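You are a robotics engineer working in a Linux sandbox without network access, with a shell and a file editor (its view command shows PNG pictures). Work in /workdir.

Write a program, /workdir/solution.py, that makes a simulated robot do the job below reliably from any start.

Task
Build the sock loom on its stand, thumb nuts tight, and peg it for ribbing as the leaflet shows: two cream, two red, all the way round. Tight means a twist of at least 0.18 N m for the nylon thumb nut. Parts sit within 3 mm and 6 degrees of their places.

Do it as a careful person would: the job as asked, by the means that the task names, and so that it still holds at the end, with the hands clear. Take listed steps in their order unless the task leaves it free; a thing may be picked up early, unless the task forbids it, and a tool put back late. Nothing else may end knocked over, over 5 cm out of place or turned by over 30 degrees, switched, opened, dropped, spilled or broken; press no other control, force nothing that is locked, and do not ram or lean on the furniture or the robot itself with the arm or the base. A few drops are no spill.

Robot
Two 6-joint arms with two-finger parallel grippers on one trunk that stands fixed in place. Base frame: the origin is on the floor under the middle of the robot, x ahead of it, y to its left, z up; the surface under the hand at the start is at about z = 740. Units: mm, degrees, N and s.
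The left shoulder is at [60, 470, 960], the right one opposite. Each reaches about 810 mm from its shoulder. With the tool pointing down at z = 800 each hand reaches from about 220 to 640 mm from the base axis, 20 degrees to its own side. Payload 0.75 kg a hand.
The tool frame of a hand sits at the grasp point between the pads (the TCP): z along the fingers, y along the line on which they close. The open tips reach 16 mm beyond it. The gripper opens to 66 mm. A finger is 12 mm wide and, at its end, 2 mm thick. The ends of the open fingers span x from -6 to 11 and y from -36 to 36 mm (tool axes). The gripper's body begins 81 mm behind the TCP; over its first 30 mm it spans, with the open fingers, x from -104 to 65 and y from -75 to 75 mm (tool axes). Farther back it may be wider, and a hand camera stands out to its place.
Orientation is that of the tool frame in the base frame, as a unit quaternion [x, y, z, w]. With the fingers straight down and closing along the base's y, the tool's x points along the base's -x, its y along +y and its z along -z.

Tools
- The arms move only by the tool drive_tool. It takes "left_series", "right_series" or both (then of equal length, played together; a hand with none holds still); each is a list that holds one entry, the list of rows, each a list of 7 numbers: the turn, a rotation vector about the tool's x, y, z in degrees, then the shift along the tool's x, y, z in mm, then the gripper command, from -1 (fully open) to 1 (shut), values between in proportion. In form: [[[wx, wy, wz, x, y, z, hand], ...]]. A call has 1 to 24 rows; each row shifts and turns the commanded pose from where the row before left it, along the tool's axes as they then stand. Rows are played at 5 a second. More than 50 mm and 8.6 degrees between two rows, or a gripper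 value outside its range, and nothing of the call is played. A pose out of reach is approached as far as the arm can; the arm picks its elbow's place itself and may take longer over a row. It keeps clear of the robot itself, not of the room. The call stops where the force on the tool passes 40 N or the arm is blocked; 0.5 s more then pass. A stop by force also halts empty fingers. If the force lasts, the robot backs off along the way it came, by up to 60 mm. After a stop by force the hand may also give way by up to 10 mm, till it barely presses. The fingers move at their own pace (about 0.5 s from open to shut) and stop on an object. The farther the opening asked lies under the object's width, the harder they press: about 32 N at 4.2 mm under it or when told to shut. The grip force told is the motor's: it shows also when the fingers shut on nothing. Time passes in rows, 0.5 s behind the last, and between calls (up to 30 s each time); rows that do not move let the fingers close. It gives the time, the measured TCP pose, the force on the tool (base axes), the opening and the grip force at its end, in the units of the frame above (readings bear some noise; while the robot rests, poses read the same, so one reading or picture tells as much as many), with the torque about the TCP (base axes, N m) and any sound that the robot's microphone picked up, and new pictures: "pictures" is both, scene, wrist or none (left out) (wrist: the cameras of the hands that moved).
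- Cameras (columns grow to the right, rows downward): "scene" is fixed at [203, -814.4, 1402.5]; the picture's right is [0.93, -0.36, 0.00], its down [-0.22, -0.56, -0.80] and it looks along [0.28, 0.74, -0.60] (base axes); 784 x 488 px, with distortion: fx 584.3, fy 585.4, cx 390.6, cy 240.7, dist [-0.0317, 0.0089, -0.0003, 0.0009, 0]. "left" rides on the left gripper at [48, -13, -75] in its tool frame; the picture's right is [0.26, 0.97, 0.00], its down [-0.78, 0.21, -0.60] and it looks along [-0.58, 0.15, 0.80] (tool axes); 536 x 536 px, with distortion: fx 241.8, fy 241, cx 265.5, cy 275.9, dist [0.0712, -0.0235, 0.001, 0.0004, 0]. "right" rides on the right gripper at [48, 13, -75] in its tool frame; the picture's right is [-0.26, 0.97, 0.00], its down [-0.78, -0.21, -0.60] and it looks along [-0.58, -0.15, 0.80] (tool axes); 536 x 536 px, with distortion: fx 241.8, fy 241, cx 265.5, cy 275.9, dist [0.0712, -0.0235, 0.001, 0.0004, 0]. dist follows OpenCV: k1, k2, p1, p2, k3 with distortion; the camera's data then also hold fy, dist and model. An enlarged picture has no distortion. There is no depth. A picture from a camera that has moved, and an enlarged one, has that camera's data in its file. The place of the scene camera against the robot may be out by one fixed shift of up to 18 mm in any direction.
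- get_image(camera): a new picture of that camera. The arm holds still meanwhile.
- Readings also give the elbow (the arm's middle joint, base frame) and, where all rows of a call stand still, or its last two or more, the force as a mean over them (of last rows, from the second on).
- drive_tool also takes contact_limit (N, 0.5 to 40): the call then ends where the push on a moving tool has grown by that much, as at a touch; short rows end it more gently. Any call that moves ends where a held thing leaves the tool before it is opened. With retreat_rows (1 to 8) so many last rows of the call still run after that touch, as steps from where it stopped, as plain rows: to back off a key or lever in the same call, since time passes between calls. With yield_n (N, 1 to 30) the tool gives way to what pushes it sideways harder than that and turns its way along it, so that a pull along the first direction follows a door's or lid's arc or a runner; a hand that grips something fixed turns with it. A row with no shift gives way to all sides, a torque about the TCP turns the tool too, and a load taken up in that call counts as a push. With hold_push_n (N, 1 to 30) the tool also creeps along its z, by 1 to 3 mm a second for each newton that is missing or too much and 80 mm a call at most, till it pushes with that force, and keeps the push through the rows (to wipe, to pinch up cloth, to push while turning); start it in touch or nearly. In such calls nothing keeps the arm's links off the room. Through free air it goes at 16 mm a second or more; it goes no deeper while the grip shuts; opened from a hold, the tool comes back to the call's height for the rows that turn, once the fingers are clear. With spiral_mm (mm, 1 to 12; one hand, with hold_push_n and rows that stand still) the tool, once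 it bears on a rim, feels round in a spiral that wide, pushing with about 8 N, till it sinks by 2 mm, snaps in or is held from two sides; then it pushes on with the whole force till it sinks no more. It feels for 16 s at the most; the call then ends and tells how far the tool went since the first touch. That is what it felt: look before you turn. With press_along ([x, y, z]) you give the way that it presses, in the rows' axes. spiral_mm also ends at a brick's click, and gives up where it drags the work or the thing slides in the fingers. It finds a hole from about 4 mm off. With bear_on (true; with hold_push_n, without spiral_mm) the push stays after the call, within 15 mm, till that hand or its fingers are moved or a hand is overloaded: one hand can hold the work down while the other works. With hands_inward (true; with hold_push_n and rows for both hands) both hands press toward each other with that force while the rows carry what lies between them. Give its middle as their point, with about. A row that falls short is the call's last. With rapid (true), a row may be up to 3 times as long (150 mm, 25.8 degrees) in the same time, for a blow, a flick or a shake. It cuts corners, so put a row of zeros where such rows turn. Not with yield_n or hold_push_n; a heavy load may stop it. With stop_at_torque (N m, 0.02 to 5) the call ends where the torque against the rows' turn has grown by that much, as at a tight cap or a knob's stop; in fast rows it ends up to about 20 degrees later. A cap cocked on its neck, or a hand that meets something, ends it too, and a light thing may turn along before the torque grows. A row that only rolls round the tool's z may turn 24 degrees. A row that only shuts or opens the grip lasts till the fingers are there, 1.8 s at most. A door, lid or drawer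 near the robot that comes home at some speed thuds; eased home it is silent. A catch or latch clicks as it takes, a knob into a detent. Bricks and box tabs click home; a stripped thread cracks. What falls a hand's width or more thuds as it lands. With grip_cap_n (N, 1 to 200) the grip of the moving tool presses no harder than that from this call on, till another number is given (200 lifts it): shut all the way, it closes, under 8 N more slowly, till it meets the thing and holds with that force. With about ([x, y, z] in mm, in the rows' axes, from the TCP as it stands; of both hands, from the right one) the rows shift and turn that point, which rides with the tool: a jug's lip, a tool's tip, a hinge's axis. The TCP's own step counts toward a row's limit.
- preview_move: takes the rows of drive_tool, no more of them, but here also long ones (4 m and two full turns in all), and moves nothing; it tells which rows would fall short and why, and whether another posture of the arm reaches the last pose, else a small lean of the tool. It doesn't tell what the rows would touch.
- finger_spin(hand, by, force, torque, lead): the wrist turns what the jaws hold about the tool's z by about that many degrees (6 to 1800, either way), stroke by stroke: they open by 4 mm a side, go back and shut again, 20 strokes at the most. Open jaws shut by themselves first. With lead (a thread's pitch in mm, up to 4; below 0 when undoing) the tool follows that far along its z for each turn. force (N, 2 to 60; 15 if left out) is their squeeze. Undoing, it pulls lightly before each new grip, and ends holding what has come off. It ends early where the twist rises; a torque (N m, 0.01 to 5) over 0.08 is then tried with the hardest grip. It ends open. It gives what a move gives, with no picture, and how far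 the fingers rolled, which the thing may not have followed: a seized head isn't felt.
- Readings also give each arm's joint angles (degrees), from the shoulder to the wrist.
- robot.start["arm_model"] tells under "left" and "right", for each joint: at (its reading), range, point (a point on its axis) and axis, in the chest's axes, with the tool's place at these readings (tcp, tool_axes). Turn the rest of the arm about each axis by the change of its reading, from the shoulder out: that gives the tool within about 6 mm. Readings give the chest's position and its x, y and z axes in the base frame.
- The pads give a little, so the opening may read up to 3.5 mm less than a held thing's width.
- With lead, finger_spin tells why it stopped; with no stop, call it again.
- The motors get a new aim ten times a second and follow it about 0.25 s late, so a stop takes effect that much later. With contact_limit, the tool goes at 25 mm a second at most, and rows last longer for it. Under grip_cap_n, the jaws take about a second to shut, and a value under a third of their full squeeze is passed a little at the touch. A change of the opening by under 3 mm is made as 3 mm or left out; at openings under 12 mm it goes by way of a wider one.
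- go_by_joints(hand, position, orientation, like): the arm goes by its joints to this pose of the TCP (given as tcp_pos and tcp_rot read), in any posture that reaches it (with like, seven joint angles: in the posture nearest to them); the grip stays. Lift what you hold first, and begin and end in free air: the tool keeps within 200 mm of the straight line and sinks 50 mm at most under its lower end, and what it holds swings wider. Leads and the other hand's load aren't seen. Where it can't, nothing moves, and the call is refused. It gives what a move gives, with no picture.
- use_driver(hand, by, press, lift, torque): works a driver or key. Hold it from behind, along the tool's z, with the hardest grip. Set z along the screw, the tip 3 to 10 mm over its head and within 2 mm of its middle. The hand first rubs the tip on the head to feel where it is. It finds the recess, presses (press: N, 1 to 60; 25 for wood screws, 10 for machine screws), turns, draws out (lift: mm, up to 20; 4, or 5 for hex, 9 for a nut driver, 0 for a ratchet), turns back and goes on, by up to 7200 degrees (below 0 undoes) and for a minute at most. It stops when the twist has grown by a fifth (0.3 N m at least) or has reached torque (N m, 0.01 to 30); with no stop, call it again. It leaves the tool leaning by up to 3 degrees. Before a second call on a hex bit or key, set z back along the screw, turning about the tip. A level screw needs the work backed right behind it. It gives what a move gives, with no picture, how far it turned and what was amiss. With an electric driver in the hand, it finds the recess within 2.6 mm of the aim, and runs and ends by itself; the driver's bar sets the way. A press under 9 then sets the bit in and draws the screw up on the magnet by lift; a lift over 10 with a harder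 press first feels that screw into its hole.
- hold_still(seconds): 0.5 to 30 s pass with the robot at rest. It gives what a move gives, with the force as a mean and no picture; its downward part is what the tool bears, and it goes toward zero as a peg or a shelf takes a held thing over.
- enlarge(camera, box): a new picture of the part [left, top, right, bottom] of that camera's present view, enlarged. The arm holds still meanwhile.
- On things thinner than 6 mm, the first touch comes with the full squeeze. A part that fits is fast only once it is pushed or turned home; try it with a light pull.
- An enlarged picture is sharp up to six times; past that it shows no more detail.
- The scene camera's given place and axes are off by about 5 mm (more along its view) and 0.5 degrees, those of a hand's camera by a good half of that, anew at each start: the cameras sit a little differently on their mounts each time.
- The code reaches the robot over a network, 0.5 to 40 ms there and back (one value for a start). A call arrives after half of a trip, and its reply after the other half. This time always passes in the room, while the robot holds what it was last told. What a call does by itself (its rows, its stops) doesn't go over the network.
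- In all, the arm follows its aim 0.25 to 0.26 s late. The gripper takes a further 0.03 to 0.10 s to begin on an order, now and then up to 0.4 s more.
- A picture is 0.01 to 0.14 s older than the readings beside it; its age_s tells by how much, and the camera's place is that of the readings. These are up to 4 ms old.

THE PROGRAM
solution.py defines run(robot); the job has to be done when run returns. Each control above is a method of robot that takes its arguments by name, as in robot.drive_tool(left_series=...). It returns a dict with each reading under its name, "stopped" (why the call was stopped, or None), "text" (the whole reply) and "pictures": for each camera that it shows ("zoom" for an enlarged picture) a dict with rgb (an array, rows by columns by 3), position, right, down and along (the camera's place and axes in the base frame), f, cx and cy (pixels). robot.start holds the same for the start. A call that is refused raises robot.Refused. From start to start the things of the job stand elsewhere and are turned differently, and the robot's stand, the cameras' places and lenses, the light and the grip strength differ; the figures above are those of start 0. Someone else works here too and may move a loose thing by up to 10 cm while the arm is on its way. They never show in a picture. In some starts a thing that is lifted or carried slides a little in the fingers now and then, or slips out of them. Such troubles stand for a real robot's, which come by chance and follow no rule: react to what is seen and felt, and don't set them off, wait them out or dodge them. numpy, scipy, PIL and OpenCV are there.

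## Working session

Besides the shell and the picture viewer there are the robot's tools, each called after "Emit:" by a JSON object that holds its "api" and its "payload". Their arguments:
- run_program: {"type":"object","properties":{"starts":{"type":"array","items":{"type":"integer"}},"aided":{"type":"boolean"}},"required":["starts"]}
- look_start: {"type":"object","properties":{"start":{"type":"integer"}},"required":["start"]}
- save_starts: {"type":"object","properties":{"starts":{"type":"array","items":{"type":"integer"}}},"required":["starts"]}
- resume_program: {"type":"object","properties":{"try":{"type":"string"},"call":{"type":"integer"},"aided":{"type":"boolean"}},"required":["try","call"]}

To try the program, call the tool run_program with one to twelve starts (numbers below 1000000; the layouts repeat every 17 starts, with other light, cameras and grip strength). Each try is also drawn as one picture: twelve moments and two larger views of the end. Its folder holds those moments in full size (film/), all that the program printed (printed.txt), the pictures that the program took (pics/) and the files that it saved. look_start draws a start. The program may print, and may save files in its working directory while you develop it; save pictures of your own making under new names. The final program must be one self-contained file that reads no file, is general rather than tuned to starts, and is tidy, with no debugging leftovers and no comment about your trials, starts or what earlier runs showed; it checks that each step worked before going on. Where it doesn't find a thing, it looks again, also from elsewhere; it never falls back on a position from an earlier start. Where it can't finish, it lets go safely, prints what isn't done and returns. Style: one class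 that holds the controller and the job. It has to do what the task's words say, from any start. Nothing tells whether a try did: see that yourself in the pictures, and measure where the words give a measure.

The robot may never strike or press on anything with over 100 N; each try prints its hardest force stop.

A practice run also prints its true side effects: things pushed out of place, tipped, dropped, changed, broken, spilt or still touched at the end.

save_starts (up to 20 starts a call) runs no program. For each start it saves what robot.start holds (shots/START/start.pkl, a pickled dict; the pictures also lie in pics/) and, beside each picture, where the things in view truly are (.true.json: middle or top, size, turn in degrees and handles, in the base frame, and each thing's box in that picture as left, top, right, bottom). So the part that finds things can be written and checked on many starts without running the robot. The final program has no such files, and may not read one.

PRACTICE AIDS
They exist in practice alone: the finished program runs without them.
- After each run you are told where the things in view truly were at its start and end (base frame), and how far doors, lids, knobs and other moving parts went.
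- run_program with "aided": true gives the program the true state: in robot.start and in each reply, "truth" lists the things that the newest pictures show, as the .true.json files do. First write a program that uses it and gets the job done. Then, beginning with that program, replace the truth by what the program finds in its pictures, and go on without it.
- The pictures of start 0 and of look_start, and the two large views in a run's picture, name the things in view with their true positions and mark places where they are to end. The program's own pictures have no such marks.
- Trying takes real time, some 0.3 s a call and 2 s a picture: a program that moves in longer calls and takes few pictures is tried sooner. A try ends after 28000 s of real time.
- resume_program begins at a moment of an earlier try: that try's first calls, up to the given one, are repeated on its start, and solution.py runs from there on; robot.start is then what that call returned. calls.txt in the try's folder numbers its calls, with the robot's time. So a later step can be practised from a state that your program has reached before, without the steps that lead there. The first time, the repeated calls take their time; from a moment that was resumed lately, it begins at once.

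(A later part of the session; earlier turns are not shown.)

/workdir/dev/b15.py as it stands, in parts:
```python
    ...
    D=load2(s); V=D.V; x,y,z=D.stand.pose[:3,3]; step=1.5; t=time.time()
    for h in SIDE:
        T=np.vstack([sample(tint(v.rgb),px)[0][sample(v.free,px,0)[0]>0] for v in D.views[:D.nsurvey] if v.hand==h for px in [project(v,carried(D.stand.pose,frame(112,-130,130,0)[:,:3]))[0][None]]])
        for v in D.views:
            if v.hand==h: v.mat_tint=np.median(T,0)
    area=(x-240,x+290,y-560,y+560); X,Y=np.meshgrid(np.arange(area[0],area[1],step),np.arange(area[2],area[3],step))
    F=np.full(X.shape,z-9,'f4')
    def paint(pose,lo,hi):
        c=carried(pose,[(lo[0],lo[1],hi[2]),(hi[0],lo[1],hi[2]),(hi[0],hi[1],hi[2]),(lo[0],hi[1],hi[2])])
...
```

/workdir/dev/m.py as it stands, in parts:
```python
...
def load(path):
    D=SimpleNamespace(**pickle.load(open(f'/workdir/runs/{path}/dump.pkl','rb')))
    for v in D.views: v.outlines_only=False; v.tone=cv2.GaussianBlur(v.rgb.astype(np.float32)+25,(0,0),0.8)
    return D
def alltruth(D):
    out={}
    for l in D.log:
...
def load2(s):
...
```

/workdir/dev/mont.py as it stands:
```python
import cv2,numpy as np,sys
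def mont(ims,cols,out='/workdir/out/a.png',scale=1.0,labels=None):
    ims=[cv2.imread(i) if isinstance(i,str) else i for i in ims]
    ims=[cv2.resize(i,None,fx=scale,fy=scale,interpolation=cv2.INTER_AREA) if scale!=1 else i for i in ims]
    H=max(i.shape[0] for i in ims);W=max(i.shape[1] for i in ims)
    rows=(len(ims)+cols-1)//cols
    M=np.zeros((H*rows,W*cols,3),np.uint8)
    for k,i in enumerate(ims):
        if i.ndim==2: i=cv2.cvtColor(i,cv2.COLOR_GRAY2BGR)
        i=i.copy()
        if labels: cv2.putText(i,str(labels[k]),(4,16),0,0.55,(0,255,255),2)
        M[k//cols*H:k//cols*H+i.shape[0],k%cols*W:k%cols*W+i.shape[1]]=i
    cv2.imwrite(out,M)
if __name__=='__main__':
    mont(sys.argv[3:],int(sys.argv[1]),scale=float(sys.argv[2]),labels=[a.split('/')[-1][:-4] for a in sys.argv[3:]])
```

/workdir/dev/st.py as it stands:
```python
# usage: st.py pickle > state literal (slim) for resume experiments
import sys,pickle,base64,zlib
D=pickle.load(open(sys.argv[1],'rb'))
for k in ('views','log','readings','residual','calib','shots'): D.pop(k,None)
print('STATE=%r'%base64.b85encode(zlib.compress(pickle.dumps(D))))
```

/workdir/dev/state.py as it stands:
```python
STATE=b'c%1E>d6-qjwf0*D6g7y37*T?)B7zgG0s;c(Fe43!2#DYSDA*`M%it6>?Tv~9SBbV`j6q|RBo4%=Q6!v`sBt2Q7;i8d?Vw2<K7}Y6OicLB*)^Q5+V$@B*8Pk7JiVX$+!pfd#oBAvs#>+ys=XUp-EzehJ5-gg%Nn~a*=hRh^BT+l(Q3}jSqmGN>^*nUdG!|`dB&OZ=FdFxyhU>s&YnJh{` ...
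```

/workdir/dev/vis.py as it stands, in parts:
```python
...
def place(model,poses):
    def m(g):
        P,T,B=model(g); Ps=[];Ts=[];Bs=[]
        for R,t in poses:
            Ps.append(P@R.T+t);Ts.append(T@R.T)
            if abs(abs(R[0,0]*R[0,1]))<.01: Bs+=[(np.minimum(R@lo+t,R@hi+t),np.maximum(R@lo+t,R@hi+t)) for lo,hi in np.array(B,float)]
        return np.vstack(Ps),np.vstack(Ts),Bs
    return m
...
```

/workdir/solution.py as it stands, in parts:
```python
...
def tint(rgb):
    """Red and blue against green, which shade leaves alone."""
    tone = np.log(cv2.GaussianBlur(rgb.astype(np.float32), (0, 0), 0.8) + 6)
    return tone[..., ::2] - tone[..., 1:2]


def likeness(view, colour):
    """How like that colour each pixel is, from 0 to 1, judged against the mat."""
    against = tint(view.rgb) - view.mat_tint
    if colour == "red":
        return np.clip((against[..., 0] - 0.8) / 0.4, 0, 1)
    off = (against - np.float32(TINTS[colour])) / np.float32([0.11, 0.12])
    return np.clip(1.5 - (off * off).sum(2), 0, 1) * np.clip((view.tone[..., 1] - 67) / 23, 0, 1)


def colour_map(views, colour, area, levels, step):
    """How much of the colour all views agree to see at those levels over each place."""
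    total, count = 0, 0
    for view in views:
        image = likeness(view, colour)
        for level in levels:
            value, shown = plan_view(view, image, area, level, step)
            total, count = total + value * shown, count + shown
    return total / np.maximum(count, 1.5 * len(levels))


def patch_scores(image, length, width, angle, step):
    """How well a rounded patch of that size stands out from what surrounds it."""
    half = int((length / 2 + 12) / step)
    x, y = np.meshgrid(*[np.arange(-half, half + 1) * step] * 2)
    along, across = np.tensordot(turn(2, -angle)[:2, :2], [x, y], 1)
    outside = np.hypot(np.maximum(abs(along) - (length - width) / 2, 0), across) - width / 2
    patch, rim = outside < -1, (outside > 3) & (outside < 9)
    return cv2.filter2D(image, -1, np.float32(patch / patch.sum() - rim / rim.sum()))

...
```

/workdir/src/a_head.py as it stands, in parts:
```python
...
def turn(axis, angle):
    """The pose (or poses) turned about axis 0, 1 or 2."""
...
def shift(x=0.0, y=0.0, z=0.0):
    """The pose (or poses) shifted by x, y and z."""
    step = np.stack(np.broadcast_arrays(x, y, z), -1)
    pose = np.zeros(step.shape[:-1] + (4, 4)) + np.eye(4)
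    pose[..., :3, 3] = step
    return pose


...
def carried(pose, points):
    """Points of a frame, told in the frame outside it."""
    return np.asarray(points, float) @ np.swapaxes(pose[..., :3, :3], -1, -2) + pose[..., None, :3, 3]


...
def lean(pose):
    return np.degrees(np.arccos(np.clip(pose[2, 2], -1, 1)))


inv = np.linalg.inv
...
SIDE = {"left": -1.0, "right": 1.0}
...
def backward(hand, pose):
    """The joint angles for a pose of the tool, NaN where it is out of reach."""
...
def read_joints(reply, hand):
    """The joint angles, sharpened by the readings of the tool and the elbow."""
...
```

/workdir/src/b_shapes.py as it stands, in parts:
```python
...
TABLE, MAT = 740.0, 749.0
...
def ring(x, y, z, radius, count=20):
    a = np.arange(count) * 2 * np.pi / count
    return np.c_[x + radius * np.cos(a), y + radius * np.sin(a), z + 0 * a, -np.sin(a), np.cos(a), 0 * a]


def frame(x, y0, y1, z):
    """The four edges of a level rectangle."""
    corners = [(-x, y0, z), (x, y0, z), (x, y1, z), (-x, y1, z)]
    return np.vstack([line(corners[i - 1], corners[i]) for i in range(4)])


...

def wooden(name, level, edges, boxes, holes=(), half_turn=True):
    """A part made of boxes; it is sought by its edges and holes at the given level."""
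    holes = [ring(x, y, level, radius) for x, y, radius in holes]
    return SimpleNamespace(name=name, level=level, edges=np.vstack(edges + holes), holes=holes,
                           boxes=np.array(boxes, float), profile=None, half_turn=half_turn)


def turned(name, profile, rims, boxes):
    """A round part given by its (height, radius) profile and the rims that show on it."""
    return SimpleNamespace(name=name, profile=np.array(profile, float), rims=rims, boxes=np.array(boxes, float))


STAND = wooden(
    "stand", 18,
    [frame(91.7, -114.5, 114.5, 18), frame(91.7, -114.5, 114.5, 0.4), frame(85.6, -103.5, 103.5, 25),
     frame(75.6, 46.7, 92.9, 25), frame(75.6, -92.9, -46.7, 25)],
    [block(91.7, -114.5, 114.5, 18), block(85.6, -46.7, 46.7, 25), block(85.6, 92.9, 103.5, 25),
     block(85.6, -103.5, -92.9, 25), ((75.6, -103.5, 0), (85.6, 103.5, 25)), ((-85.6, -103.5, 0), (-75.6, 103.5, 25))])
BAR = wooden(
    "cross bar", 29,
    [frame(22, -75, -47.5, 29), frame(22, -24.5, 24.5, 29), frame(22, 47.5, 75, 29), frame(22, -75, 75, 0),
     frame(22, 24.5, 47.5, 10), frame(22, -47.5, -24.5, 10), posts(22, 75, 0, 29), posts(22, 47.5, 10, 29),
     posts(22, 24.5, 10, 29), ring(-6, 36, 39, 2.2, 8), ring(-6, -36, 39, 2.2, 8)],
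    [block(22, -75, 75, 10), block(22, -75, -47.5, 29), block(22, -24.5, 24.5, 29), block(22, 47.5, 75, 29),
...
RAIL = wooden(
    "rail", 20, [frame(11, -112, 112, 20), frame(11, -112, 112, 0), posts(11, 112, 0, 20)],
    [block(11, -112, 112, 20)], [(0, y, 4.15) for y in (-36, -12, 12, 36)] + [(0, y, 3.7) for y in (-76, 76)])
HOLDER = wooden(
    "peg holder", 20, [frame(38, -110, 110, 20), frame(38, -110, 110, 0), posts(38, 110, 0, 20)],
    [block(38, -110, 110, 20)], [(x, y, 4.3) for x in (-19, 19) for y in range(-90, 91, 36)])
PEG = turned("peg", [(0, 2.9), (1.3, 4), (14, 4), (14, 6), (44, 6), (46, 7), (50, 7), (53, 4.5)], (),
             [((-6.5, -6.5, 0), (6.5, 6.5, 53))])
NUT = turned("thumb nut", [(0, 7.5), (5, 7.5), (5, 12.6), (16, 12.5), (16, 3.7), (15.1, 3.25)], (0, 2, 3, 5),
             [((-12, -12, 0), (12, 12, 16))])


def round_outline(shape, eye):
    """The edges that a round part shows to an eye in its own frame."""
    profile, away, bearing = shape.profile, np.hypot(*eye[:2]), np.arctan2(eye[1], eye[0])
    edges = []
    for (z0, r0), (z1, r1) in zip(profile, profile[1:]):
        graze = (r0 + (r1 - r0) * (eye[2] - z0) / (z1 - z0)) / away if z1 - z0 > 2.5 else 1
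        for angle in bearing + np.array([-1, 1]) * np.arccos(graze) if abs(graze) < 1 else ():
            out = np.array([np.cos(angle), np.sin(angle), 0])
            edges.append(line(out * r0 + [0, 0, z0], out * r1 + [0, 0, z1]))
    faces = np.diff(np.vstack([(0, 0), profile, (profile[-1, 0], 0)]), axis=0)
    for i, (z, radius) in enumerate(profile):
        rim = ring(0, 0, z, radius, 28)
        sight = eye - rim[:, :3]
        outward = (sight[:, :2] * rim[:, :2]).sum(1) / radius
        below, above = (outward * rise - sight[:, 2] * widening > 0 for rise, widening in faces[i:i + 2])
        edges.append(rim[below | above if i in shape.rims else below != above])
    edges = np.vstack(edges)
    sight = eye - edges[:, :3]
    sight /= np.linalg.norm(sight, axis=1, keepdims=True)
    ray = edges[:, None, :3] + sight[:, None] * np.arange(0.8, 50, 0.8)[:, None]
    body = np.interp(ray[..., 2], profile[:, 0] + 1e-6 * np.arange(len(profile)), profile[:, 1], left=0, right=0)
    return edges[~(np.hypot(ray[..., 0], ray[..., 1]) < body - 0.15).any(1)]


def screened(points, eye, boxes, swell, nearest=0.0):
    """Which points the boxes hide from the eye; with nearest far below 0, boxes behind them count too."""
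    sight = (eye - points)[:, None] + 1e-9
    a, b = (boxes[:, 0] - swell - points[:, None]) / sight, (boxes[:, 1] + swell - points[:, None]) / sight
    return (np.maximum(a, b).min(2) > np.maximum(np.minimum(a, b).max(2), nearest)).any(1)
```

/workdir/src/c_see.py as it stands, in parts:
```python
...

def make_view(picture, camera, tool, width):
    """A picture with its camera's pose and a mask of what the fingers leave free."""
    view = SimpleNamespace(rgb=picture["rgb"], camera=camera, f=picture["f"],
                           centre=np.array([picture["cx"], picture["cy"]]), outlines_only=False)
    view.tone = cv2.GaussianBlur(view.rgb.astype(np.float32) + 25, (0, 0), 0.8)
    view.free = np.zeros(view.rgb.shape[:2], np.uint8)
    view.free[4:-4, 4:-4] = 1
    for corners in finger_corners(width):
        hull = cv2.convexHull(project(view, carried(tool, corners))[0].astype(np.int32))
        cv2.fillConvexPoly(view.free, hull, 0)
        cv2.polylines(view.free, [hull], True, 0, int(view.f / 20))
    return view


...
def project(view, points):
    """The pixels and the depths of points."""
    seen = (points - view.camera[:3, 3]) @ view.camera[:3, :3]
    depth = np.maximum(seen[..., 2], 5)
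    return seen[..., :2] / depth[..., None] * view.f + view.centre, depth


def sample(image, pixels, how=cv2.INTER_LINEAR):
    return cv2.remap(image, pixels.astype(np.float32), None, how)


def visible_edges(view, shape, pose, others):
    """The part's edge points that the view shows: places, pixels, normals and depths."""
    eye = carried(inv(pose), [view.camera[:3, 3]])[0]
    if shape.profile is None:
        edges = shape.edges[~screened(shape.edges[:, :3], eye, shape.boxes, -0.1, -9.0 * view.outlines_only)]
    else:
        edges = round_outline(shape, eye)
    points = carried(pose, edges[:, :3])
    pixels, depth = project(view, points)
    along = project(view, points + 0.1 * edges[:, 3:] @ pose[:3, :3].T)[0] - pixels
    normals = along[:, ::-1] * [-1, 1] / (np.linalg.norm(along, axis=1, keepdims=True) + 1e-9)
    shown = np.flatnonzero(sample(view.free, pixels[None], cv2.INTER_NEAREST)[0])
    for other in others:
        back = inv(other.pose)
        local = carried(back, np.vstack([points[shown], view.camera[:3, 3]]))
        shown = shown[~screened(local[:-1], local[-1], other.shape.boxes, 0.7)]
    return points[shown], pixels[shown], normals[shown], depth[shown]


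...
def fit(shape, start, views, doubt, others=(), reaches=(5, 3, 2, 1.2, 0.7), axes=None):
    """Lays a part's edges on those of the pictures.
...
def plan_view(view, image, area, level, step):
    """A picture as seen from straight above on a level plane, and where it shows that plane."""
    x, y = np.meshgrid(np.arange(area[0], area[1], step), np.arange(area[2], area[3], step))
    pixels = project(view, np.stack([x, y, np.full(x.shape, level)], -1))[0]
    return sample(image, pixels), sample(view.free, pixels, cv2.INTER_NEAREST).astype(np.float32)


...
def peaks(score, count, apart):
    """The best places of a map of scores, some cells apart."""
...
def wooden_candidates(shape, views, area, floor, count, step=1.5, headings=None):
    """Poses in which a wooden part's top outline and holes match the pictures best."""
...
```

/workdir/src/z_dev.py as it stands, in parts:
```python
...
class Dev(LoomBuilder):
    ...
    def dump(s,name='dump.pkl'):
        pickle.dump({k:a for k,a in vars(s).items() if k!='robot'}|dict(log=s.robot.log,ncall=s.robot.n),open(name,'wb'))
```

```bash
cd /workdir; python3 - <<'E'
exec(open('/workdir/dev/m.py').read())
D=load('014_start3'); h='left'; aim=pickle.load(open('runs/011_start3/dump.pkl','rb'))['aim'][h]
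for i,l in enumerate(D.log):
    for row in l['args'][h+'_series'][0]:
        m=np.eye(4); m[:3,:3]=Rotation.from_rotvec(row[:3],degrees=True).as_matrix(); m[:3,3]=row[3:6]; aim=aim@m
    q=read_joints(l['res'],h); r=l['res']
    if i==2: q0=q; c0=backward(h,aim); p0=np.array(r[h+'_tcp_pos'])
    if 2<=i<42 or 77<=i<100: print(i,r['time'],'c',np.round(100*(backward(h,aim)-c0)).astype(int),'q',np.round(100*(q-q0)).astype(int),r[h+'_tcp_pos']-p0,r[h+'_wrist_force'],r[h+'_torque'])
E
```

```text
2 128.4 c [0 0 0 0 0 0] q [0 0 0 0 0 0] [0. 0. 0.] [7.2, -8.4, -0.2] [0.08, 0.13, -0.04]
3 129.2 c [0 0 0 0 6 0] q [  2   2  23   4 -26   2] [-0.4 -0.1 -1.4] [7.9, -8.7, -1.1] [0.09, 0.12, -0.03]
4 129.9 c [ 0  0  0  0 12  0] q [  8   0  29  -9 -31   8] [-0.5 -0.1 -1.4] [7.5, -8.5, -0.2] [0.09, 0.13, -0.1]
5 130.6 c [ 0  0  0  0 18  0] q [  8  -1  29  -9 -31   8] [-0.6 -0.1 -1.4] [6.8, -7.6, -0.5] [0.07, 0.12, -0.09]
6 131.4 c [ 0  0  0  0 24  0] q [  9  -2  32  -8 -26   8] [-0.8  0.1 -1.5] [6.7, -6.9, -0.8] [-0.06, -0.12, -0.1]
7 132.1 c [ 0  0  0  0 30  0] q [  9  -2  33  -8 -26   8] [-0.9  0.1 -1.5] [6.6, -7.0, -1.6] [-0.04, -0.11, -0.11]
8 132.8 c [ 0  0  0  0 36  0] q [ 8 -4 36 26 51  2] [-3.2  1.9 -2.2] [0.2, 1.6, -2.0] [-0.04, -0.11, -0.03]
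9 133.6 c [ 0  0  0  0 42  0] q [ 9 -4 35 23 53  2] [-3.2  1.8 -2.1] [0.4, 0.9, -1.0] [0.04, 0.06, 0.11]
10 134.3 c [ 0  0  0  0 48  0] q [ 10 -12  44  26  27   3] [-2.9  1.1 -1.9] [4.5, -5.3, -1.8] [0.08, 0.13, 0.06]
11 135.1 c [ 0  0  0  0 54  0] q [ 10 -12  42  27  30   1] [-2.9  1.1 -1.8] [4.5, -5.6, -0.3] [0.07, 0.14, 0.11]
12 135.8 c [ 0  0  0  0 60  0] q [ 10 -13  45  27  26   1] [-3.   1.1 -1.8] [4.1, -5.1, -1.1] [0.05, 0.1, 0.07]
13 136.5 c [ 0  0  0  0 66  0] q [ 10 -12  45  11  73   6] [-3.6  2.6 -2.3] [-0.5, 0.9, -1.6] [-0.17, 0.02, 0.06]
14 137.3 c [ 0  0  0  0 72  0] q [ 11 -12  42  10  80   2] [-3.7  2.6 -2.2] [0.0, 1.0, -3.7] [-0.13, 0.0, 0.07]
15 138.0 c [ 0  0  0  0 78  0] q [ 12 -13  41  11  80   2] [-3.7  2.5 -2.1] [0.5, -2.0, -0.4] [-0.02, 0.04, 0.09]
16 138.7 c [ 0  0  0  0 84  0] q [ 12 -13  40  11  81   2] [-3.7  2.5 -2. ] [1.6, -2.0, -1.1] [-0.07, 0.05, 0.08]
17 139.5 c [ 0  0  0  0 90  0] q [ 13 -13  40  11  81   3] [-3.8  2.4 -2. ] [1.3, -2.2, -2.0] [-0.03, 0.04, 0.09]
18 140.2 c [ 0  0  0  0 96  0] q [ 13 -13  39  11  82   2] [-3.8  2.4 -1.9] [1.2, -1.3, -0.8] [-0.03, 0.09, 0.05]
19 141.0 c [  0   0   0   0 102   0] q [ 14 -14  38  12  83   3] [-3.9  2.3 -1.8] [3.4, -3.2, -0.7] [-0.05, -0.13, -0.1]
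20 141.7 c [  0   0   0   0 108   0] q [ 14 -14  38  12  83   3] [-3.9  2.3 -1.8] [2.1, -2.7, -1.9] [-0.02, -0.12, -0.08]
21 142.4 c [  0   0   0   0 102   0] q [ 15 -15  40  12  83   3] [-4.   2.3 -1.8] [3.6, -3.1, -1.7] [-0.02, -0.11, -0.02]
22 143.2 c [ 0  0  0  0 96  0] q [ 16 -16  41  10  94   3] [-4.4  2.6 -1.8] [-0.5, 1.5, -1.4] [-0.08, -0.13, -0.06]
23 143.9 c [ 0  0  0  0 90  0] q [ 17 -16  39  11  95   3] [-4.4  2.5 -1.7] [0.0, 0.8, -1.0] [-0.04, -0.1, -0.07]
24 144.7 c [ 0  0  0  0 84  0] q [ 16 -16  38  12  98   3] [-4.4  2.5 -1.6] [0.1, 0.9, -2.4] [-0.03, -0.12, -0.05]
25 145.4 c [ 0  0  0  0 78  0] q [ 17 -17  37  13  98   3] [-4.4  2.4 -1.5] [-0.2, 0.7, -1.6] [-0.01, -0.12, -0.04]
26 146.1 c [ 0  0  0  0 72  0] q [ 18 -16  38   2  84  11] [-4.   2.2 -1.5] [1.3, -0.1, -0.3] [0.05, 0.15, -0.04]
27 146.9 c [ 0  0  0  0 66  0] q [ 18 -16  36   2  84  11] [-4.   2.1 -1.4] [0.7, -1.0, -0.3] [0.07, 0.15, -0.05]
28 147.6 c [ 0  0  0  0 60  0] q [ 18 -16  36   2  84  11] [-4.   2.1 -1.4] [-1.6, 3.3, -0.6] [-0.05, 0.03, -0.06]
29 148.3 c [ 0  0  0  0 54  0] q [ 19 -15  33   3  86  11] [-4.   2.  -1.3] [-2.2, 3.1, -1.8] [-0.05, 0.0, -0.05]
30 149.1 c [ 0  0  0  0 48  0] q [ 19 -16  32   4  83  10] [-4.   1.9 -1.2] [-2.5, 3.2, -1.2] [-0.04, 0.0, -0.03]
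31 149.8 c [ 0  0  0  0 42  0] q [ 19 -16  31   4  83  10] [-4.   1.8 -1.1] [-3.4, 4.9, -0.5] [-0.13, -0.05, -0.08]
32 150.5 c [ 0  0  0  0 36  0] q [ 19 -17  27   4  83  10] [-3.8  1.6 -0.8] [-3.5, 4.8, -0.7] [-0.11, -0.03, -0.02]
33 151.3 c [ 0  0  0  0 30  0] q [ 19 -16  25   4  82  10] [-3.7  1.5 -0.7] [-2.2, 4.4, -1.5] [-0.08, -0.06, -0.04]
34 152.0 c [ 0  0  0  0 24  0] q [ 20 -18  26 -17  67  20] [-3.1  1.5 -0.4] [1.8, -0.2, -0.6] [0.11, 0.13, -0.05]
35 152.8 c [ 0  0  0  0 18  0] q [ 20 -18  25 -17  68  20] [-3.1  1.4 -0.3] [1.4, 0.4, 0.0] [0.07, 0.14, -0.02]
36 153.5 c [ 0  0  0  0 12  0] q [ 21 -20  23  22  -1  -6] [-2.6 -1.2  0.6] [5.0, -5.8, -0.2] [0.17, 0.07, 0.05]
37 154.2 c [0 0 0 0 6 0] q [ 21 -19  24  25  -1 -11] [-2.7 -1.2  0.5] [4.9, -6.3, 0.0] [0.1, 0.09, 0.07]
38 155.0 c [0 0 0 0 0 0] q [ 21 -19  24  25  -1 -11] [-2.7 -1.2  0.5] [1.5, -1.8, 0.0] [-0.01, -0.06, 0.04]
39 155.7 c [ 0  0  0  0 26  0] q [ 21 -18  24   2  12  -1] [-2.4 -0.5  0.3] [3.1, -4.3, -0.3] [-0.12, -0.05, -0.06]
40 156.5 c [ 0  0  0  6 26  0] q [ 22 -18  23  -5  18   1] [-2.4 -0.3  0.3] [2.7, -2.9, -1.3] [-0.11, -0.05, -0.11]
41 157.2 c [ 0  0  0 12 26  0] q [ 26 -22  30 -13  14   5] [-2.4 -0.3  0.2] [3.1, -2.2, -0.6] [-0.09, -0.02, -0.05]
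77 184.1 c [ 0  0  8 24 26  0] q [ 29 -28  26  36  23  13] [-3.9 -1.2  1. ] [4.0, -4.7, 0.4] [0.08, 0.15, -0.01]
78 184.9 c [ 0  0 16 24 26  0] q [ 31 -28  37  27   2   9] [-3.8 -1.3  0.5] [6.0, -7.1, 0.7] [0.08, 0.15, -0.04]
79 185.6 c [ 0  0 24 24 26  0] q [ 29 -36  49  30  52  14] [-4.9  0.3  0. ] [-3.1, 2.8, -0.2] [-0.09, -0.01, -0.01]
80 186.3 c [ 0  0 32 24 26  0] q [ 31 -30  40  27  58  15] [-4.9  0.3  0. ] [2.2, -1.7, 0.5] [0.09, 0.12, -0.03]
81 187.1 c [ 0  0 40 24 26  0] q [ 31 -29  41  27  57  15] [-4.9  0.3 -0.1] [0.9, -1.5, 1.0] [0.05, 0.11, 0.01]
82 187.8 c [ 0  0 48 24 26  0] q [ 30 -36  59  29  34  10] [-4.9  0.2 -0.5] [4.8, -6.3, 0.5] [0.12, 0.12, -0.01]
83 188.6 c [ 0  0 56 24 26  0] q [ 29 -37  65  28  27  10] [-4.8  0.3 -0.5] [5.5, -7.0, 0.6] [0.09, 0.11, -0.01]
84 189.3 c [ 0  0 64 24 26  0] q [ 32 -37 102  30   0  11] [-5.8  0.8 -2.5] [5.8, -7.5, 0.3] [0.08, 0.13, -0.01]
85 190.0 c [ 0  0 72 24 26  0] q [ 32 -37 104  31   0  11] [-5.9  0.9 -2.6] [6.2, -6.6, 0.0] [0.11, 0.08, -0.02]
86 190.8 c [ 0  0 80 24 26  0] q [ 30 -38 108  30  56   8] [-7.   2.8 -3.3] [-2.1, 3.6, -0.6] [-0.13, -0.06, 0.01]
87 191.5 c [ 0  0 88 24 26  0] q [ 30 -38 108  30  56   8] [-7.   2.8 -3.3] [1.9, -1.7, -0.1] [-0.01, 0.01, 0.0]
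88 192.2 c [ 0  0 96 24 26  0] q [ 30 -38 109  31  57   8] [-7.1  2.8 -3.3] [1.1, -2.6, 0.9] [0.09, 0.12, -0.02]
89 193.0 c [  0   0 104  24  26   0] q [ 30 -38 109  31  57   8] [-7.1  2.8 -3.3] [2.8, -1.1, 0.6] [0.11, 0.12, -0.02]
90 193.7 c [  0   0 112  24  26   0] q [ 30 -38 130  30  23  13] [-7.1  2.7 -4.2] [6.2, -6.7, 0.2] [0.06, 0.13, 0.04]
91 194.4 c [  0   0 120  24  26   0] q [ 30 -39 138  31  20  13] [-7.3  2.9 -4.6] [6.4, -5.9, 0.6] [0.09, 0.11, -0.01]
92 195.2 c [  0   0 128  24  26   0] q [ 31 -38 144  32  10  13] [-7.4  2.8 -5. ] [5.9, -6.2, 0.5] [0.07, 0.1, 0.0]
93 195.9 c [  0   0 136  24  26   0] q [ 32 -38 156  30  64   9] [-9.   4.7 -6.1] [-2.0, 2.9, -0.9] [-0.08, -0.04, -0.04]
94 196.7 c [  0   0 144  24  26   0] q [ 32 -38 154  32  72   8] [-9.   4.8 -6.1] [-0.2, 0.8, -0.2] [0.02, 0.1, 0.03]
95 197.4 c [  0   0 152  24  26   0] q [ 32 -38 155  30  63   9] [-8.9  4.6 -6. ] [3.3, -3.5, 0.5] [0.11, 0.14, -0.03]
96 198.1 c [  0   0 160  24  26   0] q [ 32 -38 156  31  52   9] [-8.7  4.4 -6. ] [1.1, -2.3, 1.2] [0.12, 0.14, -0.01]
97 198.9 c [  0   0 152  24  26   0] q [ 32 -39 157  32  53   9] [-8.8  4.4 -6. ] [2.5, -3.1, 0.1] [0.08, 0.11, -0.02]
98 199.6 c [  0   0 144  24  26   0] q [ 32 -38 157  32  52   9] [-8.8  4.4 -6.1] [0.4, 0.7, -0.1] [-0.05, 0.0, -0.03]
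99 200.3 c [  0   0 136  24  26   0] q [ 33 -38 156  31  73   9] [-9.2  4.9 -6.2] [-3.8, 4.0, -0.7] [-0.09, -0.08, -0.01]
```

```bash
cd /workdir
python3 - <<'E'
s=open('src/b_shapes.py').read()
a=s.index('def wooden('); b=s.index('STAND = wooden(')
s=s[:a]+'''def wooden(name, level, edges, boxes, holes=(), half_turn=True):
    """A part made of boxes; it is sought by its edges and holes at the given level."""
    solids = [np.stack(np.meshgrid(*np.transpose(box)), -1).reshape(-1, 3) for box in boxes]
    return SimpleNamespace(name=name, level=level, edges=np.vstack(edges + [ring(x, y, level, r) for x, y, r in holes]),
                           holes=np.array(holes, float), boxes=np.array(boxes, float), solids=solids, profile=None,
                           half_turn=half_turn)


def turned(name, profile, rims, boxes, lying):
    """A round part given by its (height, radius) profile, the rims that show on it, and its pose when it lies."""
    solid = np.vstack([ring(0, 0, z, radius, 12)[:, :3] for z, radius in profile])
    return SimpleNamespace(name=name, profile=np.array(profile, float), rims=rims, boxes=np.array(boxes, float),
                           solids=[solid], lying=lying)


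'''+s[b:]
a=s.index('PEG = turned('); b=s.index('def round_outline')
s=s[:a]+'''PEG = turned("peg", [(0, 2.9), (1.3, 4), (14, 4), (14, 6), (44, 6), (46, 7), (50, 7), (53, 4.5)], (),
             [((-6, -6, 0), (6, 6, 53))], shift(z=6.5) @ turn(1, 88.2) @ shift(z=-29))
NUT = turned("thumb nut", [(0, 7.5), (5, 7.5), (5, 12.6), (16, 12.5), (16, 3.7), (15.1, 3.25)], (0, 2, 3, 5),
             [((-11, -11, 0), (11, 11, 16))], shift(z=12.8) @ turn(1, 90) @ shift(z=-9))
TENON = 14.0


def make_part(shape, pose, colour=None):
    return SimpleNamespace(shape=shape, pose=pose, colour=colour)


def joined(parts):
    """Wooden parts as one shape in the frame of the first."""
    edges, boxes = [], []
    for part in parts:
        local = inv(parts[0].pose) @ part.pose
        edges.append(np.c_[carried(local, part.shape.edges[:, :3]), part.shape.edges[:, 3:] @ local[:3, :3].T])
        boxes += [np.sort(carried(local, box), axis=0) + [[0.4], [-0.4]] for box in part.shape.boxes]
    return wooden("loom", 18, edges, boxes)


'''+s[b:]
open('src/b_shapes.py','w').write(s)
E
cat > src/d_find.py <<'E'

# ---------------------------------------------------------------- finding the parts

TINTS = {"cream": (0.24, 0.05), "white": (0.18, 0.17)}
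MAP_AREA = (60, 860, -720, 760)
PLATFORM_EDGE, PLATFORM_TOP = 165, 950


def tint(rgb):
    """Red and blue against green, which shade leaves alone."""
    tone = np.log(cv2.GaussianBlur(rgb.astype(np.float32), (0, 0), 0.8) + 6)
    return tone[..., ::2] - tone[..., 1:2]


def likeness(view, colour):
    """How like that colour each pixel is, from 0 to 1, judged against the mat."""
    if colour not in view.likeness:
        against = tint(view.rgb) - view.mat_tint
        if colour == "red":
            view.likeness[colour] = np.clip((against[..., 0] - 0.8) / 0.4, 0, 1)
        else:
            off = (against - np.float32(TINTS[colour])) / np.float32([0.11, 0.12])
            view.likeness[colour] = (np.clip(1.5 - (off * off).sum(2), 0, 1)
                                     * np.clip((view.tone[..., 1] - 67) / 23, 0, 1))
    return view.likeness[colour]


def disc(radius):
    reach = np.arange(-int(radius), int(radius) + 1)
    return np.uint8(np.hypot(*np.meshgrid(reach, reach)) <= radius)


def cells(points):
    """The rows and columns of points on a height map, which has a cell for each mm."""
    low, high = np.array(MAP_AREA[::2]), np.array(MAP_AREA[1::2])
    index = (np.clip(points[..., :2], low, high - 1) - low + 0.5).astype(int)
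    return index[..., 1], index[..., 0]


def ground_map(views, level, step=4):
    """The heights of the table, the mat and what stands around it, and the area in which parts may lie."""
    plans = [plan_view(view, tint(view.rgb) - view.mat_tint, MAP_AREA, level, step) for view in views]
    stack = np.ma.array([plan for plan, _ in plans], mask=[np.dstack([shown == 0] * 2) for _, shown in plans])
    colour = np.ma.median(stack, axis=0)
    shown, colour = ~colour.mask[..., 0], colour.filled(9)
    green = cv2.morphologyEx(np.uint8(np.linalg.norm(colour, axis=2) < 0.17), cv2.MORPH_OPEN, disc(2))
    outlines = cv2.findContours(green, cv2.RETR_EXTERNAL, cv2.CHAIN_APPROX_NONE)[0]
    corners = cv2.boxPoints(cv2.minAreaRect(max(outlines, key=cv2.contourArea)))
    mat = cv2.fillConvexPoly(np.zeros_like(green), np.int32(corners.round()), 1)
    (front, right), (back, left) = corners.min(0), corners.max(0)
    table = np.median(colour[(cv2.dilate(mat, disc(7)) > cv2.dilate(mat, disc(2))) & shown], axis=0)
    foreign = np.uint8(shown & (mat == 0) & (np.linalg.norm(colour - table, axis=2) > 0.22))
    foreign[:, :int(front) + 12] = 0
    foreign = cv2.morphologyEx(cv2.morphologyEx(foreign, cv2.MORPH_OPEN, disc(4)), cv2.MORPH_CLOSE, disc(20))
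    behind = np.cumsum(np.maximum.accumulate(foreign, axis=1), axis=1) * step
    beside = (np.arange(len(mat)) < right) | (np.arange(len(mat)) > left)
    tall = np.where(beside[:, None], 60 * foreign, np.minimum(2.2 * behind + 15 * (behind > 0), 260))
    heights = cv2.resize(np.float32(level - (MAT - TABLE) + tall), None, None, step, step, cv2.INTER_NEAREST)
    cv2.fillConvexPoly(heights, np.int32(corners * step), level)
    heights[:, :PLATFORM_EDGE - MAP_AREA[0]] = PLATFORM_TOP
    area = step * np.array([front - 6, back + 30, right - 35, left + 35]) + np.repeat(MAP_AREA[::2], 2)
    return heights, area


def height_map(ground, parts):
    """The ground with the parts on it."""
    heights = np.zeros_like(ground)
    solids = [carried(part.pose, solid) for part in parts for solid in part.shape.solids]
    for solid in sorted(solids, key=lambda corners: corners[:, 2].max()):
        hull = cv2.convexHull(np.int32(np.transpose(cells(solid)[::-1])))
        cv2.fillConvexPoly(heights, hull, float(solid[:, 2].max()))
    return np.maximum(heights, ground)


def overlap(part, others):
    """Whether the part would share room with one of the others."""
    low, high = part.shape.boxes[0]
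    spine = carried(part.pose, np.linspace(low, high, 30) * [0, part.shape.profile is None, 1])
    for other in others:
        local = carried(inv(other.pose), spine)[:, None]
        if ((local > other.shape.boxes[:, 0] - [2, 2, -2]) & (local < other.shape.boxes[:, 1] + [2, 2, -2])).all(2).sum() > 9:
            return True
    return False


def colour_map(views, colour, area, levels, step):
    """How much of the colour all views agree to see at those levels over each place."""
    total, count = 0, 0
    for view in views:
        for level in levels:
            value, shown = plan_view(view, likeness(view, colour), area, level, step)
            total, count = total + value * shown, count + shown
    return total / np.maximum(count, 1.5 * len(levels))


def patch_scores(image, length, width, angle, step):
    """How well a rounded patch of that size stands out from what surrounds it."""
    half = int((length / 2 + 12) / step)
    x, y = np.meshgrid(*[np.arange(-half, half + 1) * step] * 2)
    along, across = np.tensordot(turn(2, -angle)[:2, :2], [x, y], 1)
    outside = np.hypot(np.maximum(abs(along) - (length - width) / 2, 0), across) - width / 2
    patch, rim = outside < -1, (outside > 3) & (outside < 9)
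    return cv2.filter2D(image, -1, np.float32(patch / patch.sum() - rim / rim.sum()))


def round_candidates(shape, colour, views, area, heights, count, step=1.5):
    """Places where a round part of that colour may stand or lie, each with the poses that it may have there."""
    places = np.stack(np.meshgrid(np.arange(area[0], area[1], step), np.arange(area[2], area[3], step)), -1)
    floor, angles = heights[cells(places)], np.arange(0, 180, 10)
    if shape is PEG:
        standing = patch_scores(colour_map(views, colour, area, [floor + 20, floor + 28, floor + 36], step), 11, 11, 0, step)
        flat = colour_map(views, colour, area, [floor + 6], step)
        lying = np.array([patch_scores(flat, 46, 11, angle, step) for angle in angles])
    else:
        standing = patch_scores(colour_map(views, colour, area, [floor + 14], step), 25, 25, 0, step)
    for row, column, score in peaks(standing, count + 8, 10 / step):
        spot = shift(*places[row, column], floor[row, column])
        if score > 0.25 and shape is PEG:
            yield [spot, shift(z=-TENON) @ spot]
        elif score > 0.35:
            yield [spot] + [spot @ turn(2, angle) @ NUT.lying for angle in range(0, 360, 30)]
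    for row, column, score in peaks(lying.max(0), 5, 14 / step) if shape is PEG else ():
        spot = shift(*places[row, column], floor[row, column]) @ turn(2, angles[lying[:, row, column].argmax()])
        if score > 0.45:
            yield [spot @ turn(2, end) @ shift(along) @ PEG.lying for end in (0, 180) for along in (-4, 2)]


def colour_share(part, views, others):
    """How much of the round part's body has its colour in the views."""
    body = carried(part.pose, [(0, 0, z) for z in range(17, 51, 3)] if part.shape is PEG else ring(0, 0, 13, 8, 12)[:, :3])
    values = []
    for view in views:
        pixels = project(view, body)[0]
        values += [sample(likeness(view, part.colour), pixels[None])[0, shown_points(view, body, pixels, others)]]
    values = np.concatenate(values)
    return values.mean() if len(values) else 0.0


def resting_fit(part, views, others, doubt=(4, 4, 1.5), reaches=(3, 2, 1, 0.7)):
    """Fits a part that rests on something level."""
    upright = part.shape.profile is not None and lean(part.pose) < 30
    return fit(part.shape, part.pose, views, [*doubt, 0.7, 0.7, 0.01 if upright else 10], others, reaches)


def nearby(parts, pose, distance):
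    return [part for part in parts if np.linalg.norm(part.pose[:2, 3] - pose[:2, 3]) < distance]


def find_wooden(shape, count, views, area, level, known):
    """Up to that many wooden parts of one shape that are not yet known."""
    found = []
    for floor in (level, level - (MAT - TABLE), level + 25):
        if len(found) < count:
            headings = np.arange(0, 180 if shape.half_turn else 360, 3.0)
            for pose, _ in wooden_candidates(shape, views, area, floor, 3 * count + 3, 2, headings):
                if len(found) < count and not overlap(make_part(shape, pose), known + found):
                    seen = fit(shape, pose, views, [5, 5, 3, 2, 2, 3], known + found, (4, 2.5, 1.5, 1))
                    if seen.share > 0.65 and seen.count > 150:
                        found.append(make_part(shape, seen.pose))
    return found


def find_round(shape, colour, views, area, ground, known, count):
    """Pegs or nuts of one colour that are not yet known, the surest first."""
    wood = [part for part in known if part.shape.profile is None]
    found = []
    for poses in round_candidates(shape, colour, views, area, height_map(ground, wood), count):
        middle = carried(poses[0], shape.boxes[0]).mean(0)[None]
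        close = [view for view in views if sample(view.free, project(view, middle)[0][None], cv2.INTER_NEAREST)[0, 0]]
        if len(close) < 2 or ground[cells(middle[0])] > MAT + 15:
            continue
        others = nearby(known, poses[0], 170)
        poses = [pose for pose in poses if pose[2, 3] > ground[cells(middle[0])] - 4]
        rough = [resting_fit(make_part(shape, pose), close, others, reaches=(4, 2)) for pose in poses]
        seen = resting_fit(make_part(shape, max(rough, key=lambda result: result.share).pose), close, others, (3, 3, 3))
        part = make_part(shape, seen.pose, colour)
        part.marks = seen.share, colour_share(part, close, others), seen.count
        found.append(part)
    return sorted(found, key=lambda part: -part.marks[0] * part.marks[1])
E
python3 - <<'E'
s=open('/workdir/src/c_see.py').read()
old=s[s.index("    shown = np.flatnonzero(sample(view.free"):s.index("    return points[shown], pixels[shown], normals")]
s=s.replace(old,"    shown = shown_points(view, points, pixels, others)\n")
s=s.replace("def visible_edges(",'''def shown_points(view, points, pixels, others):
    """Which of the points neither the fingers nor the other parts hide."""
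    shown = np.flatnonzero(sample(view.free, pixels[None], cv2.INTER_NEAREST)[0])
    for other in others if len(shown) else ():
        local = carried(inv(other.pose), np.vstack([points[shown], view.camera[:3, 3]]))
        shown = shown[~screened(local[:-1], local[-1], other.shape.boxes, 0.7)]
    return shown


def visible_edges(''')
s=s.replace("def make_view(picture, camera, tool, width):","def make_view(picture, camera, tool, width):").replace("outlines_only=False)\n    view.tone","outlines_only=False, likeness={})\n    view.tone")
open('/workdir/src/c_see.py','w').write(s)
s=open('/workdir/dev/m.py').read()
s=s.replace("v.outlines_only=False;","v.outlines_only=False; v.likeness={};")
s+='''    for_tint(D)
'''
s=s.replace("    return D\n    for_tint(D)\n","""    for h in SIDE:
        M=np.vstack([sample(tint(v.rgb),px)[0][sample(v.free,px,0)[0]>0] for v in D.views[:D.nsurvey] if v.hand==h for px in [project(v,carried(D.stand.pose,frame(112,-130,130,0)[:,:3]))[0][None]]])
        for v in D.views:
            if v.hand==h: v.mat_tint=np.median(M,0)
    for p,sh in zip(D.parts,(STAND,HOLDER,RAIL,RAIL,BAR,BAR)): p.shape=sh; p.colour=None
    return D
""")
open('/workdir/dev/m.py','w').write(s)
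E
cat > dev/c8.py <<'E'
exec(open('/workdir/dev/m.py').read())
ims=[]
for s in map(int,sys.argv[1:]):
    D=load2(s); V=D.V; t=time.time(); z=D.stand.pose[2,3]+.7
    ground,area=ground_map(V,z); known=[D.stand]; t1=time.time()-t
    for sh,n in ((HOLDER,1),(RAIL,2),(BAR,2)): known+=find_wooden(sh,n,V,area,z,known)
    print(s,area-np.repeat(D.stand.pose[:2,3],2),len(known),[round(lean(p.pose),1) for p in known],round(t1,1),round(time.time()-t,1))
    wood=list(known)
    for sh,col,n in ((NUT,'white',4),(PEG,'red',6),(PEG,'cream',6)):
        C=find_round(sh,col,V,area,ground,known,n); o=''; acc=[]
        for p in C:
            if overlap(p,acc+known): continue
            acc.append(p); c=carried(p.pose,[(0,0,26.5 if sh is PEG else 8)])[0]
            t_=min(D.T,key=lambda t:np.linalg.norm(t['xy']-c[:2])); d=np.linalg.norm(t_['xy']-c[:2])
            o+=f" {p.marks[0]*100:.0f}/{p.marks[1]*100:.0f}{'L' if lean(p.pose)>30 else ''}"+(f":{t_['name'][0]}{d:.0f}z{c[2]-t_['centre'][2]:.0f}" if d<12 else f"?({c[0]:.0f},{c[1]:.0f})")
        print('  ',col,o,round(time.time()-t,1)); known+=acc[:n]
    H=height_map(ground,known); ims.append(np.ascontiguousarray(np.uint8(np.clip((H-730)*2.5,0,255)).T[::-1,::-1]))
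mont(ims,3,scale=.35,out=f'/workdir/out/a{sys.argv[1]}.png')
E
(python3 dev/c8.py 0 1 2 3 4 5 > out/l1 2>&1 &  python3 dev/c8.py 7 8 9 10 11 16 >out/l2 2>&1; wait); cat out/l1 out/l2
```

```text
0 [-192.94  319.28 -589.46  588.48] 6 [np.float64(0.0), np.float64(1.0), np.float64(1.5), np.float64(0.6), np.float64(0.3), np.float64(0.3)] 0.7 8.8
   white  82/74?(618,407) 87/67?(624,337) 77/69?(558,360) 67/78?(354,367) 55/80L:k6z-13 58/72L:k5z-13 29/95L?(575,530) 30/79L?(704,-245) 12.2
   red  83/100:p0z2 78/99:p0z2 76/100:p0z3 74/100:p0z1 71/97:p0z2 67/99:p1z1 52/69L?(595,-442) 42/73:p9z-1 47/65:p10z2 45/61L:p12z-26 43/50:p9z1 39/46:p10z1 31/46?(703,-361) 15.8
   cream  83/86:k0z2 77/61:k0z2 80/58:k0z2 43/100L?(293,-401) 42/100?(294,-433) 34/93?(316,376) 33/95?(293,-184) 36/81L?(293,-360) 29/95?(293,-209) 27/100?(294,-404) 27/96?(292,1) 24/97?(293,-196) 22/97?(293,-222) 34/60?(319,111) 19.9
1 [-185.64  310.36 -586.98  589.02] 6 [np.float64(0.0), np.float64(0.3), np.float64(0.6), np.float64(0.5), np.float64(0.2), np.float64(0.2)] 0.8 9.2
   white  88/99?(472,435) 88/99?(580,462) 85/97?(534,496) 81/96?(348,469) 39/87L?(690,346) 12/100L?(677,104) 10/100L?(675,73) 12.4
   red  90/100:p0z0 85/99:p1z-1 86/97:p1z-0 82/99:p0z1 82/93:p1z-1 82/81:p0z1 52/75L:p4z-22 40/56L?(625,-244) 44/45?(587,-260) 37/50?(528,-349) 36/49:p11z2 39/39?(458,-350) 31/43?(634,-240) 15.7
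   cream  84/98:k1z-0 87/93:k0z1 90/74:k0z0 83/74:k0z1 43/90?(342,464) 40/87?(571,457) 34/90?(668,-13) 40/76?(533,488) 23/99L?(675,16) 18.9
2 [-189.34  315.85 -588.45  587.39] 6 [np.float64(0.0), np.float64(0.9), np.float64(0.6), np.float64(1.4), np.float64(0.4), np.float64(0.2)] 0.5 8.0
   white  95/100?(397,375) 93/100?(588,414) 92/100?(638,451) 88/100?(501,367) 58/80L?(757,-151) 8/97L?(742,-0) 10.7
   red  73/98:p0z1 70/99:p0z2 68/100:p1z2 70/97:p2z-3 64/98:p0z1 61/100:p1z0 52/76L?(666,-151) 55/66L:p8z-21 46/72L:p8z-21 46/70:p8z1 42/58?(668,-152) 50/45:p10z2 47/42:p12z2 46/43:p11z-0 14.2
   cream  48/79?(444,-408) 35/100L?(441,302) 41/86L?(368,211) 40/85L?(562,300) 38/82?(563,-344) 32/92:k5z-1 35/76?(366,219) 29/81?(382,222) 33/56?(330,403) 28/62?(487,235) 17.5
3 [-186.16  309.84 -584.22  587.78] 6 [np.float64(0.0), np.float64(0.3), np.float64(1.2), np.float64(0.5), np.float64(0.4), np.float64(0.6)] 0.5 8.4
   white  89/100?(588,415) 82/100?(393,366) 74/100?(297,364) 73/100?(668,424) 25/100L?(675,216) 11.4
   red  84/100:p1z1 83/97:p0z1 79/100:p1z1 78/90:p1z0 84/75:p0z1 64/91:p3z-6 57/58L?(537,-401) 46/60L?(620,-150) 42/61:p12z-2 45/53?(536,-401) 45/52:p11z0 37/45?(622,-150) 32/33?(631,-150) 30/34?(647,-261) 14.8
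   cream  84/96:k1z1 81/98:k0z1 80/76:k1z1 75/59:k0z0 71/63:k1z2 51/64L?(550,-364) 23/89L?(582,322) 22/89?(264,400) 22/83L?(579,257) 27/69?(264,420) 15/97?(742,597) 35/42?(645,-290) 17/65?(573,263) 25/43?(266,156) 19.3
4 [-190.45  314.42 -586.64  536.02] 6 [np.float64(0.0), np.float64(0.4), np.float64(0.6), np.float64(0.4), np.float64(0.3), np.float64(0.0)] 0.6 7.9
   white  97/100?(604,408) 96/100?(332,424) 91/100?(405,444) 53/100L?(688,22) 51/94L?(703,-86) 10.0
   red  80/98:p0z0 74/100:p1z-3 73/97:p1z1 72/98:p1z0 68/100:p1z-0 48/98:p4z1 48/75L?(501,-352) 45/54?(495,-352) 43/51:p11z1 45/48?(491,-313) 13.0
   cream  79/99L:k1z-0 86/86:k1z1 80/71:k0z-0 48/100:k5z2 40/88:k6z16 42/75L?(640,-132) 36/59?(621,-126) 41/46?(481,-195) 16.3
5 [-183.74  312.26 -584.35  587.65] 6 [np.float64(0.0), np.float64(0.5), np.float64(0.9), np.float64(0.5), np.float64(0.2), np.float64(0.3)] 0.6 7.5
   white  86/100?(436,376) 84/100?(571,461) 80/100?(376,376) 78/100?(336,392) 36/100L?(673,-181) 24/100L?(698,217) 16/100L?(678,-35) 16/100L?(678,-21) 10.0
   red  85/100:p0z0 85/95:p1z1 78/100:p0z1 78/98:p0z1 67/100:p1z1 68/89:p0z1 45/67:p11z1 45/60L?(628,-239) 41/60L?(634,-316) 43/51:p10z0 39/44:p11z-3 34/47?(634,-315) 36/35?(631,-240) 13.1
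   cream  90/100:k0z1 76/100L:k1z1 90/82:k0z1 63/100:k1z1 80/68:k0z1 75/68:k0z1 28/50?(268,401) 16.0
7 [-187.14  312.86 -584.15  583.85] 6 [np.float64(0.0), np.float64(0.5), np.float64(1.3), np.float64(1.2), np.float64(0.2), np.float64(0.3)] 1.1 10.3
   white  91/100?(604,451) 81/100?(554,473) 80/100?(417,465) 70/94?(360,454) 42/96?(660,-205) 14/96L?(672,-34) 13/95L?(668,-60) 14.9
   red  77/99:p0z1 75/100:p0z1 71/91:p0z1 66/91:p1z-1 62/95:p0z2 58/100:p0z1 49/59L?(631,-177) 39/63?(597,-158) 38/58?(625,-174) 42/49:p12z-2 39/45:p11z-0 44/37:p11z-1 19.5
   cream  87/82:k1z1 71/87:k0z1 79/74:k0z1 76/73:k0z1 46/76:k3z-0 33/93?(290,317) 39/74L?(746,-218) 27/89?(289,351) 13/79?(405,355) 8/42?(244,212) 23.5
8 [-190.8   316.75 -588.38  588.2 ] 6 [np.float64(0.0), np.float64(0.6), np.float64(1.2), np.float64(1.0), np.float64(0.1), np.float64(0.7)] 0.8 9.3
   white  87/100?(335,464) 86/100?(578,560) 76/100?(502,473) 75/100?(564,464) 36/97?(659,-32) 8/100L?(672,129) 11.4
   red  71/100:p0z2 66/100:p0z1 65/98:p0z1 63/98:p1z1 68/90:p0z1 54/92:p0z1 42/65:p9z-3 40/56L:p10z-20 33/62:p11z-9 34/47?(488,-279) 23/69:p10z2 14.9
   cream  94/100L:k2z-4 86/100:k0z1 83/100:k0z1 80/100L:k1z1 75/100:k0z1 78/75:k0z0 40/66:k9z18 32/78:k5z19 41/56?(726,-48) 36/55?(744,-50) 25/74?(374,-368) 18.5
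9 [-191.81  315.87 -589.54  588.54] 6 [np.float64(0.0), np.float64(0.5), np.float64(0.6), np.float64(1.3), np.float64(0.1), np.float64(0.4)] 0.6 8.3
   white  92/100?(517,345) 89/100?(558,399) 86/100?(309,342) 43/98?(483,425) 43/77L?(475,418) 39/81L?(636,-248) 16/100L?(635,-78) 13/100L?(633,-98) 12.0
   red  80/97:p0z0 74/98:p0z1 77/91:p0z-2 71/94:p1z1 77/82:p0z-0 50/100:p3z1 50/58:p11z1 42/47:p11z-2 30/43?(379,-341) 15.2
   cream  88/98:k0z-0 86/100:k0z-0 84/100:k0z1 78/84:k0z0 48/92:k4z-3 52/86:k2z-0 44/100L?(288,279) 37/68L?(191,376) 32/77?(193,-408) 27/70?(214,390) 20/85?(217,109) 18.3
10 [-185.84  310.16 -585.23  586.77] 5 [np.float64(0.0), np.float64(0.5), np.float64(1.0), np.float64(0.6), np.float64(0.2)] 0.5 14.6
   white  83/99L?(640,383) 81/100?(496,416) 80/100?(553,442) 75/100?(507,361) 43/98L?(681,-178) 26/94L?(668,226) 10/100L?(671,-52) 10/100L?(669,-4) 17.4
   red  75/97:p0z1 64/97:p1z-0 60/99:p1z2 60/93:p1z3 54/99:p1z1 52/100:p1z2 42/75L:p11z-20 38/54?(596,-191) 31/47L:p7z-7 32/37:p10z3 20.5
   cream  79/100:k1z3 70/100:k1z2 71/91:k0z1 65/93:k1z2 48/76:k3z3 44/79?(547,435) 43/81?(487,411) 43/78?(743,-189) 44/76?(733,-187) 43/76L?(631,-131) 40/81?(268,417) 40/76?(723,-186) 37/63?(635,-130) 24/93L?(670,-129) 28/60?(269,398) 24.2
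11 [-186.23  309.77 -584.45  587.55] 6 [np.float64(0.0), np.float64(0.4), np.float64(0.7), np.float64(0.8), np.float64(0.1), np.float64(0.1)] 0.5 8.0
   white  92/94?(454,327) 87/96?(409,330) 32/100L?(521,526) 29/98L?(526,547) 36/74L?(518,507) 43/54L:k5z-12 10.9
   red  78/99L:p0z0 76/100:p1z2 74/99:p0z2 72/100:p0z2 74/94:p1z-2 46/100:p2z4 45/65L?(610,-369) 38/46:p11z1 35/45?(338,-272) 38/38?(315,-252) 32/44?(611,-323) 35/34?(315,-272) 22/28?(624,-316) 14.0
   cream  84/100L:k1z1 82/78:k0z2 81/72:k0z2 53/100?(264,372) 60/74:k1z3 38/96L?(543,209) 37/89?(596,-95) 47/62L?(239,374) 37/77?(496,-335) 28/88:k5z1 26/80?(261,355) 24/75?(263,108) 17/95?(532,541) 17.4
16 [-189.58  314.92 -586.57  588.17] 6 [np.float64(0.0), np.float64(0.2), np.float64(1.1), np.float64(0.8), np.float64(0.3), np.float64(0.1)] 0.6 7.7
   white  89/97?(461,317) 89/96?(404,277) 83/99?(547,368) 78/98?(542,298) 41/74L?(670,-302) 26/100L?(649,-188) 12/100L?(647,-158) 12/100L?(642,-127) 10.7
   red  80/98:p0z1 81/96:p0z2 74/100:p0z1 75/96:p1z-0 70/99L:p2z-2 72/95:p1z0 54/57L:p11z-22 43/68:p8z20 41/67?(434,-544) 45/57?(432,-535) 39/64?(439,-568) 54/46?(441,-346) 50/38:p9z0 42/43?(464,-488) 13.9
   cream  83/100:k0z0 84/99:k0z1 83/98:k1z1 45/93:k1z3 33/99?(222,338) 32/100?(220,308) 23/92?(222,57) 16.7
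```

```bash
cd /workdir; python3 - <<'E'
import sys; sys.path.insert(0,'/workdir/dev')
from mont import mont
mont(['out/a0.png','out/a7.png'],1)
E
```

```text
(no output)
```

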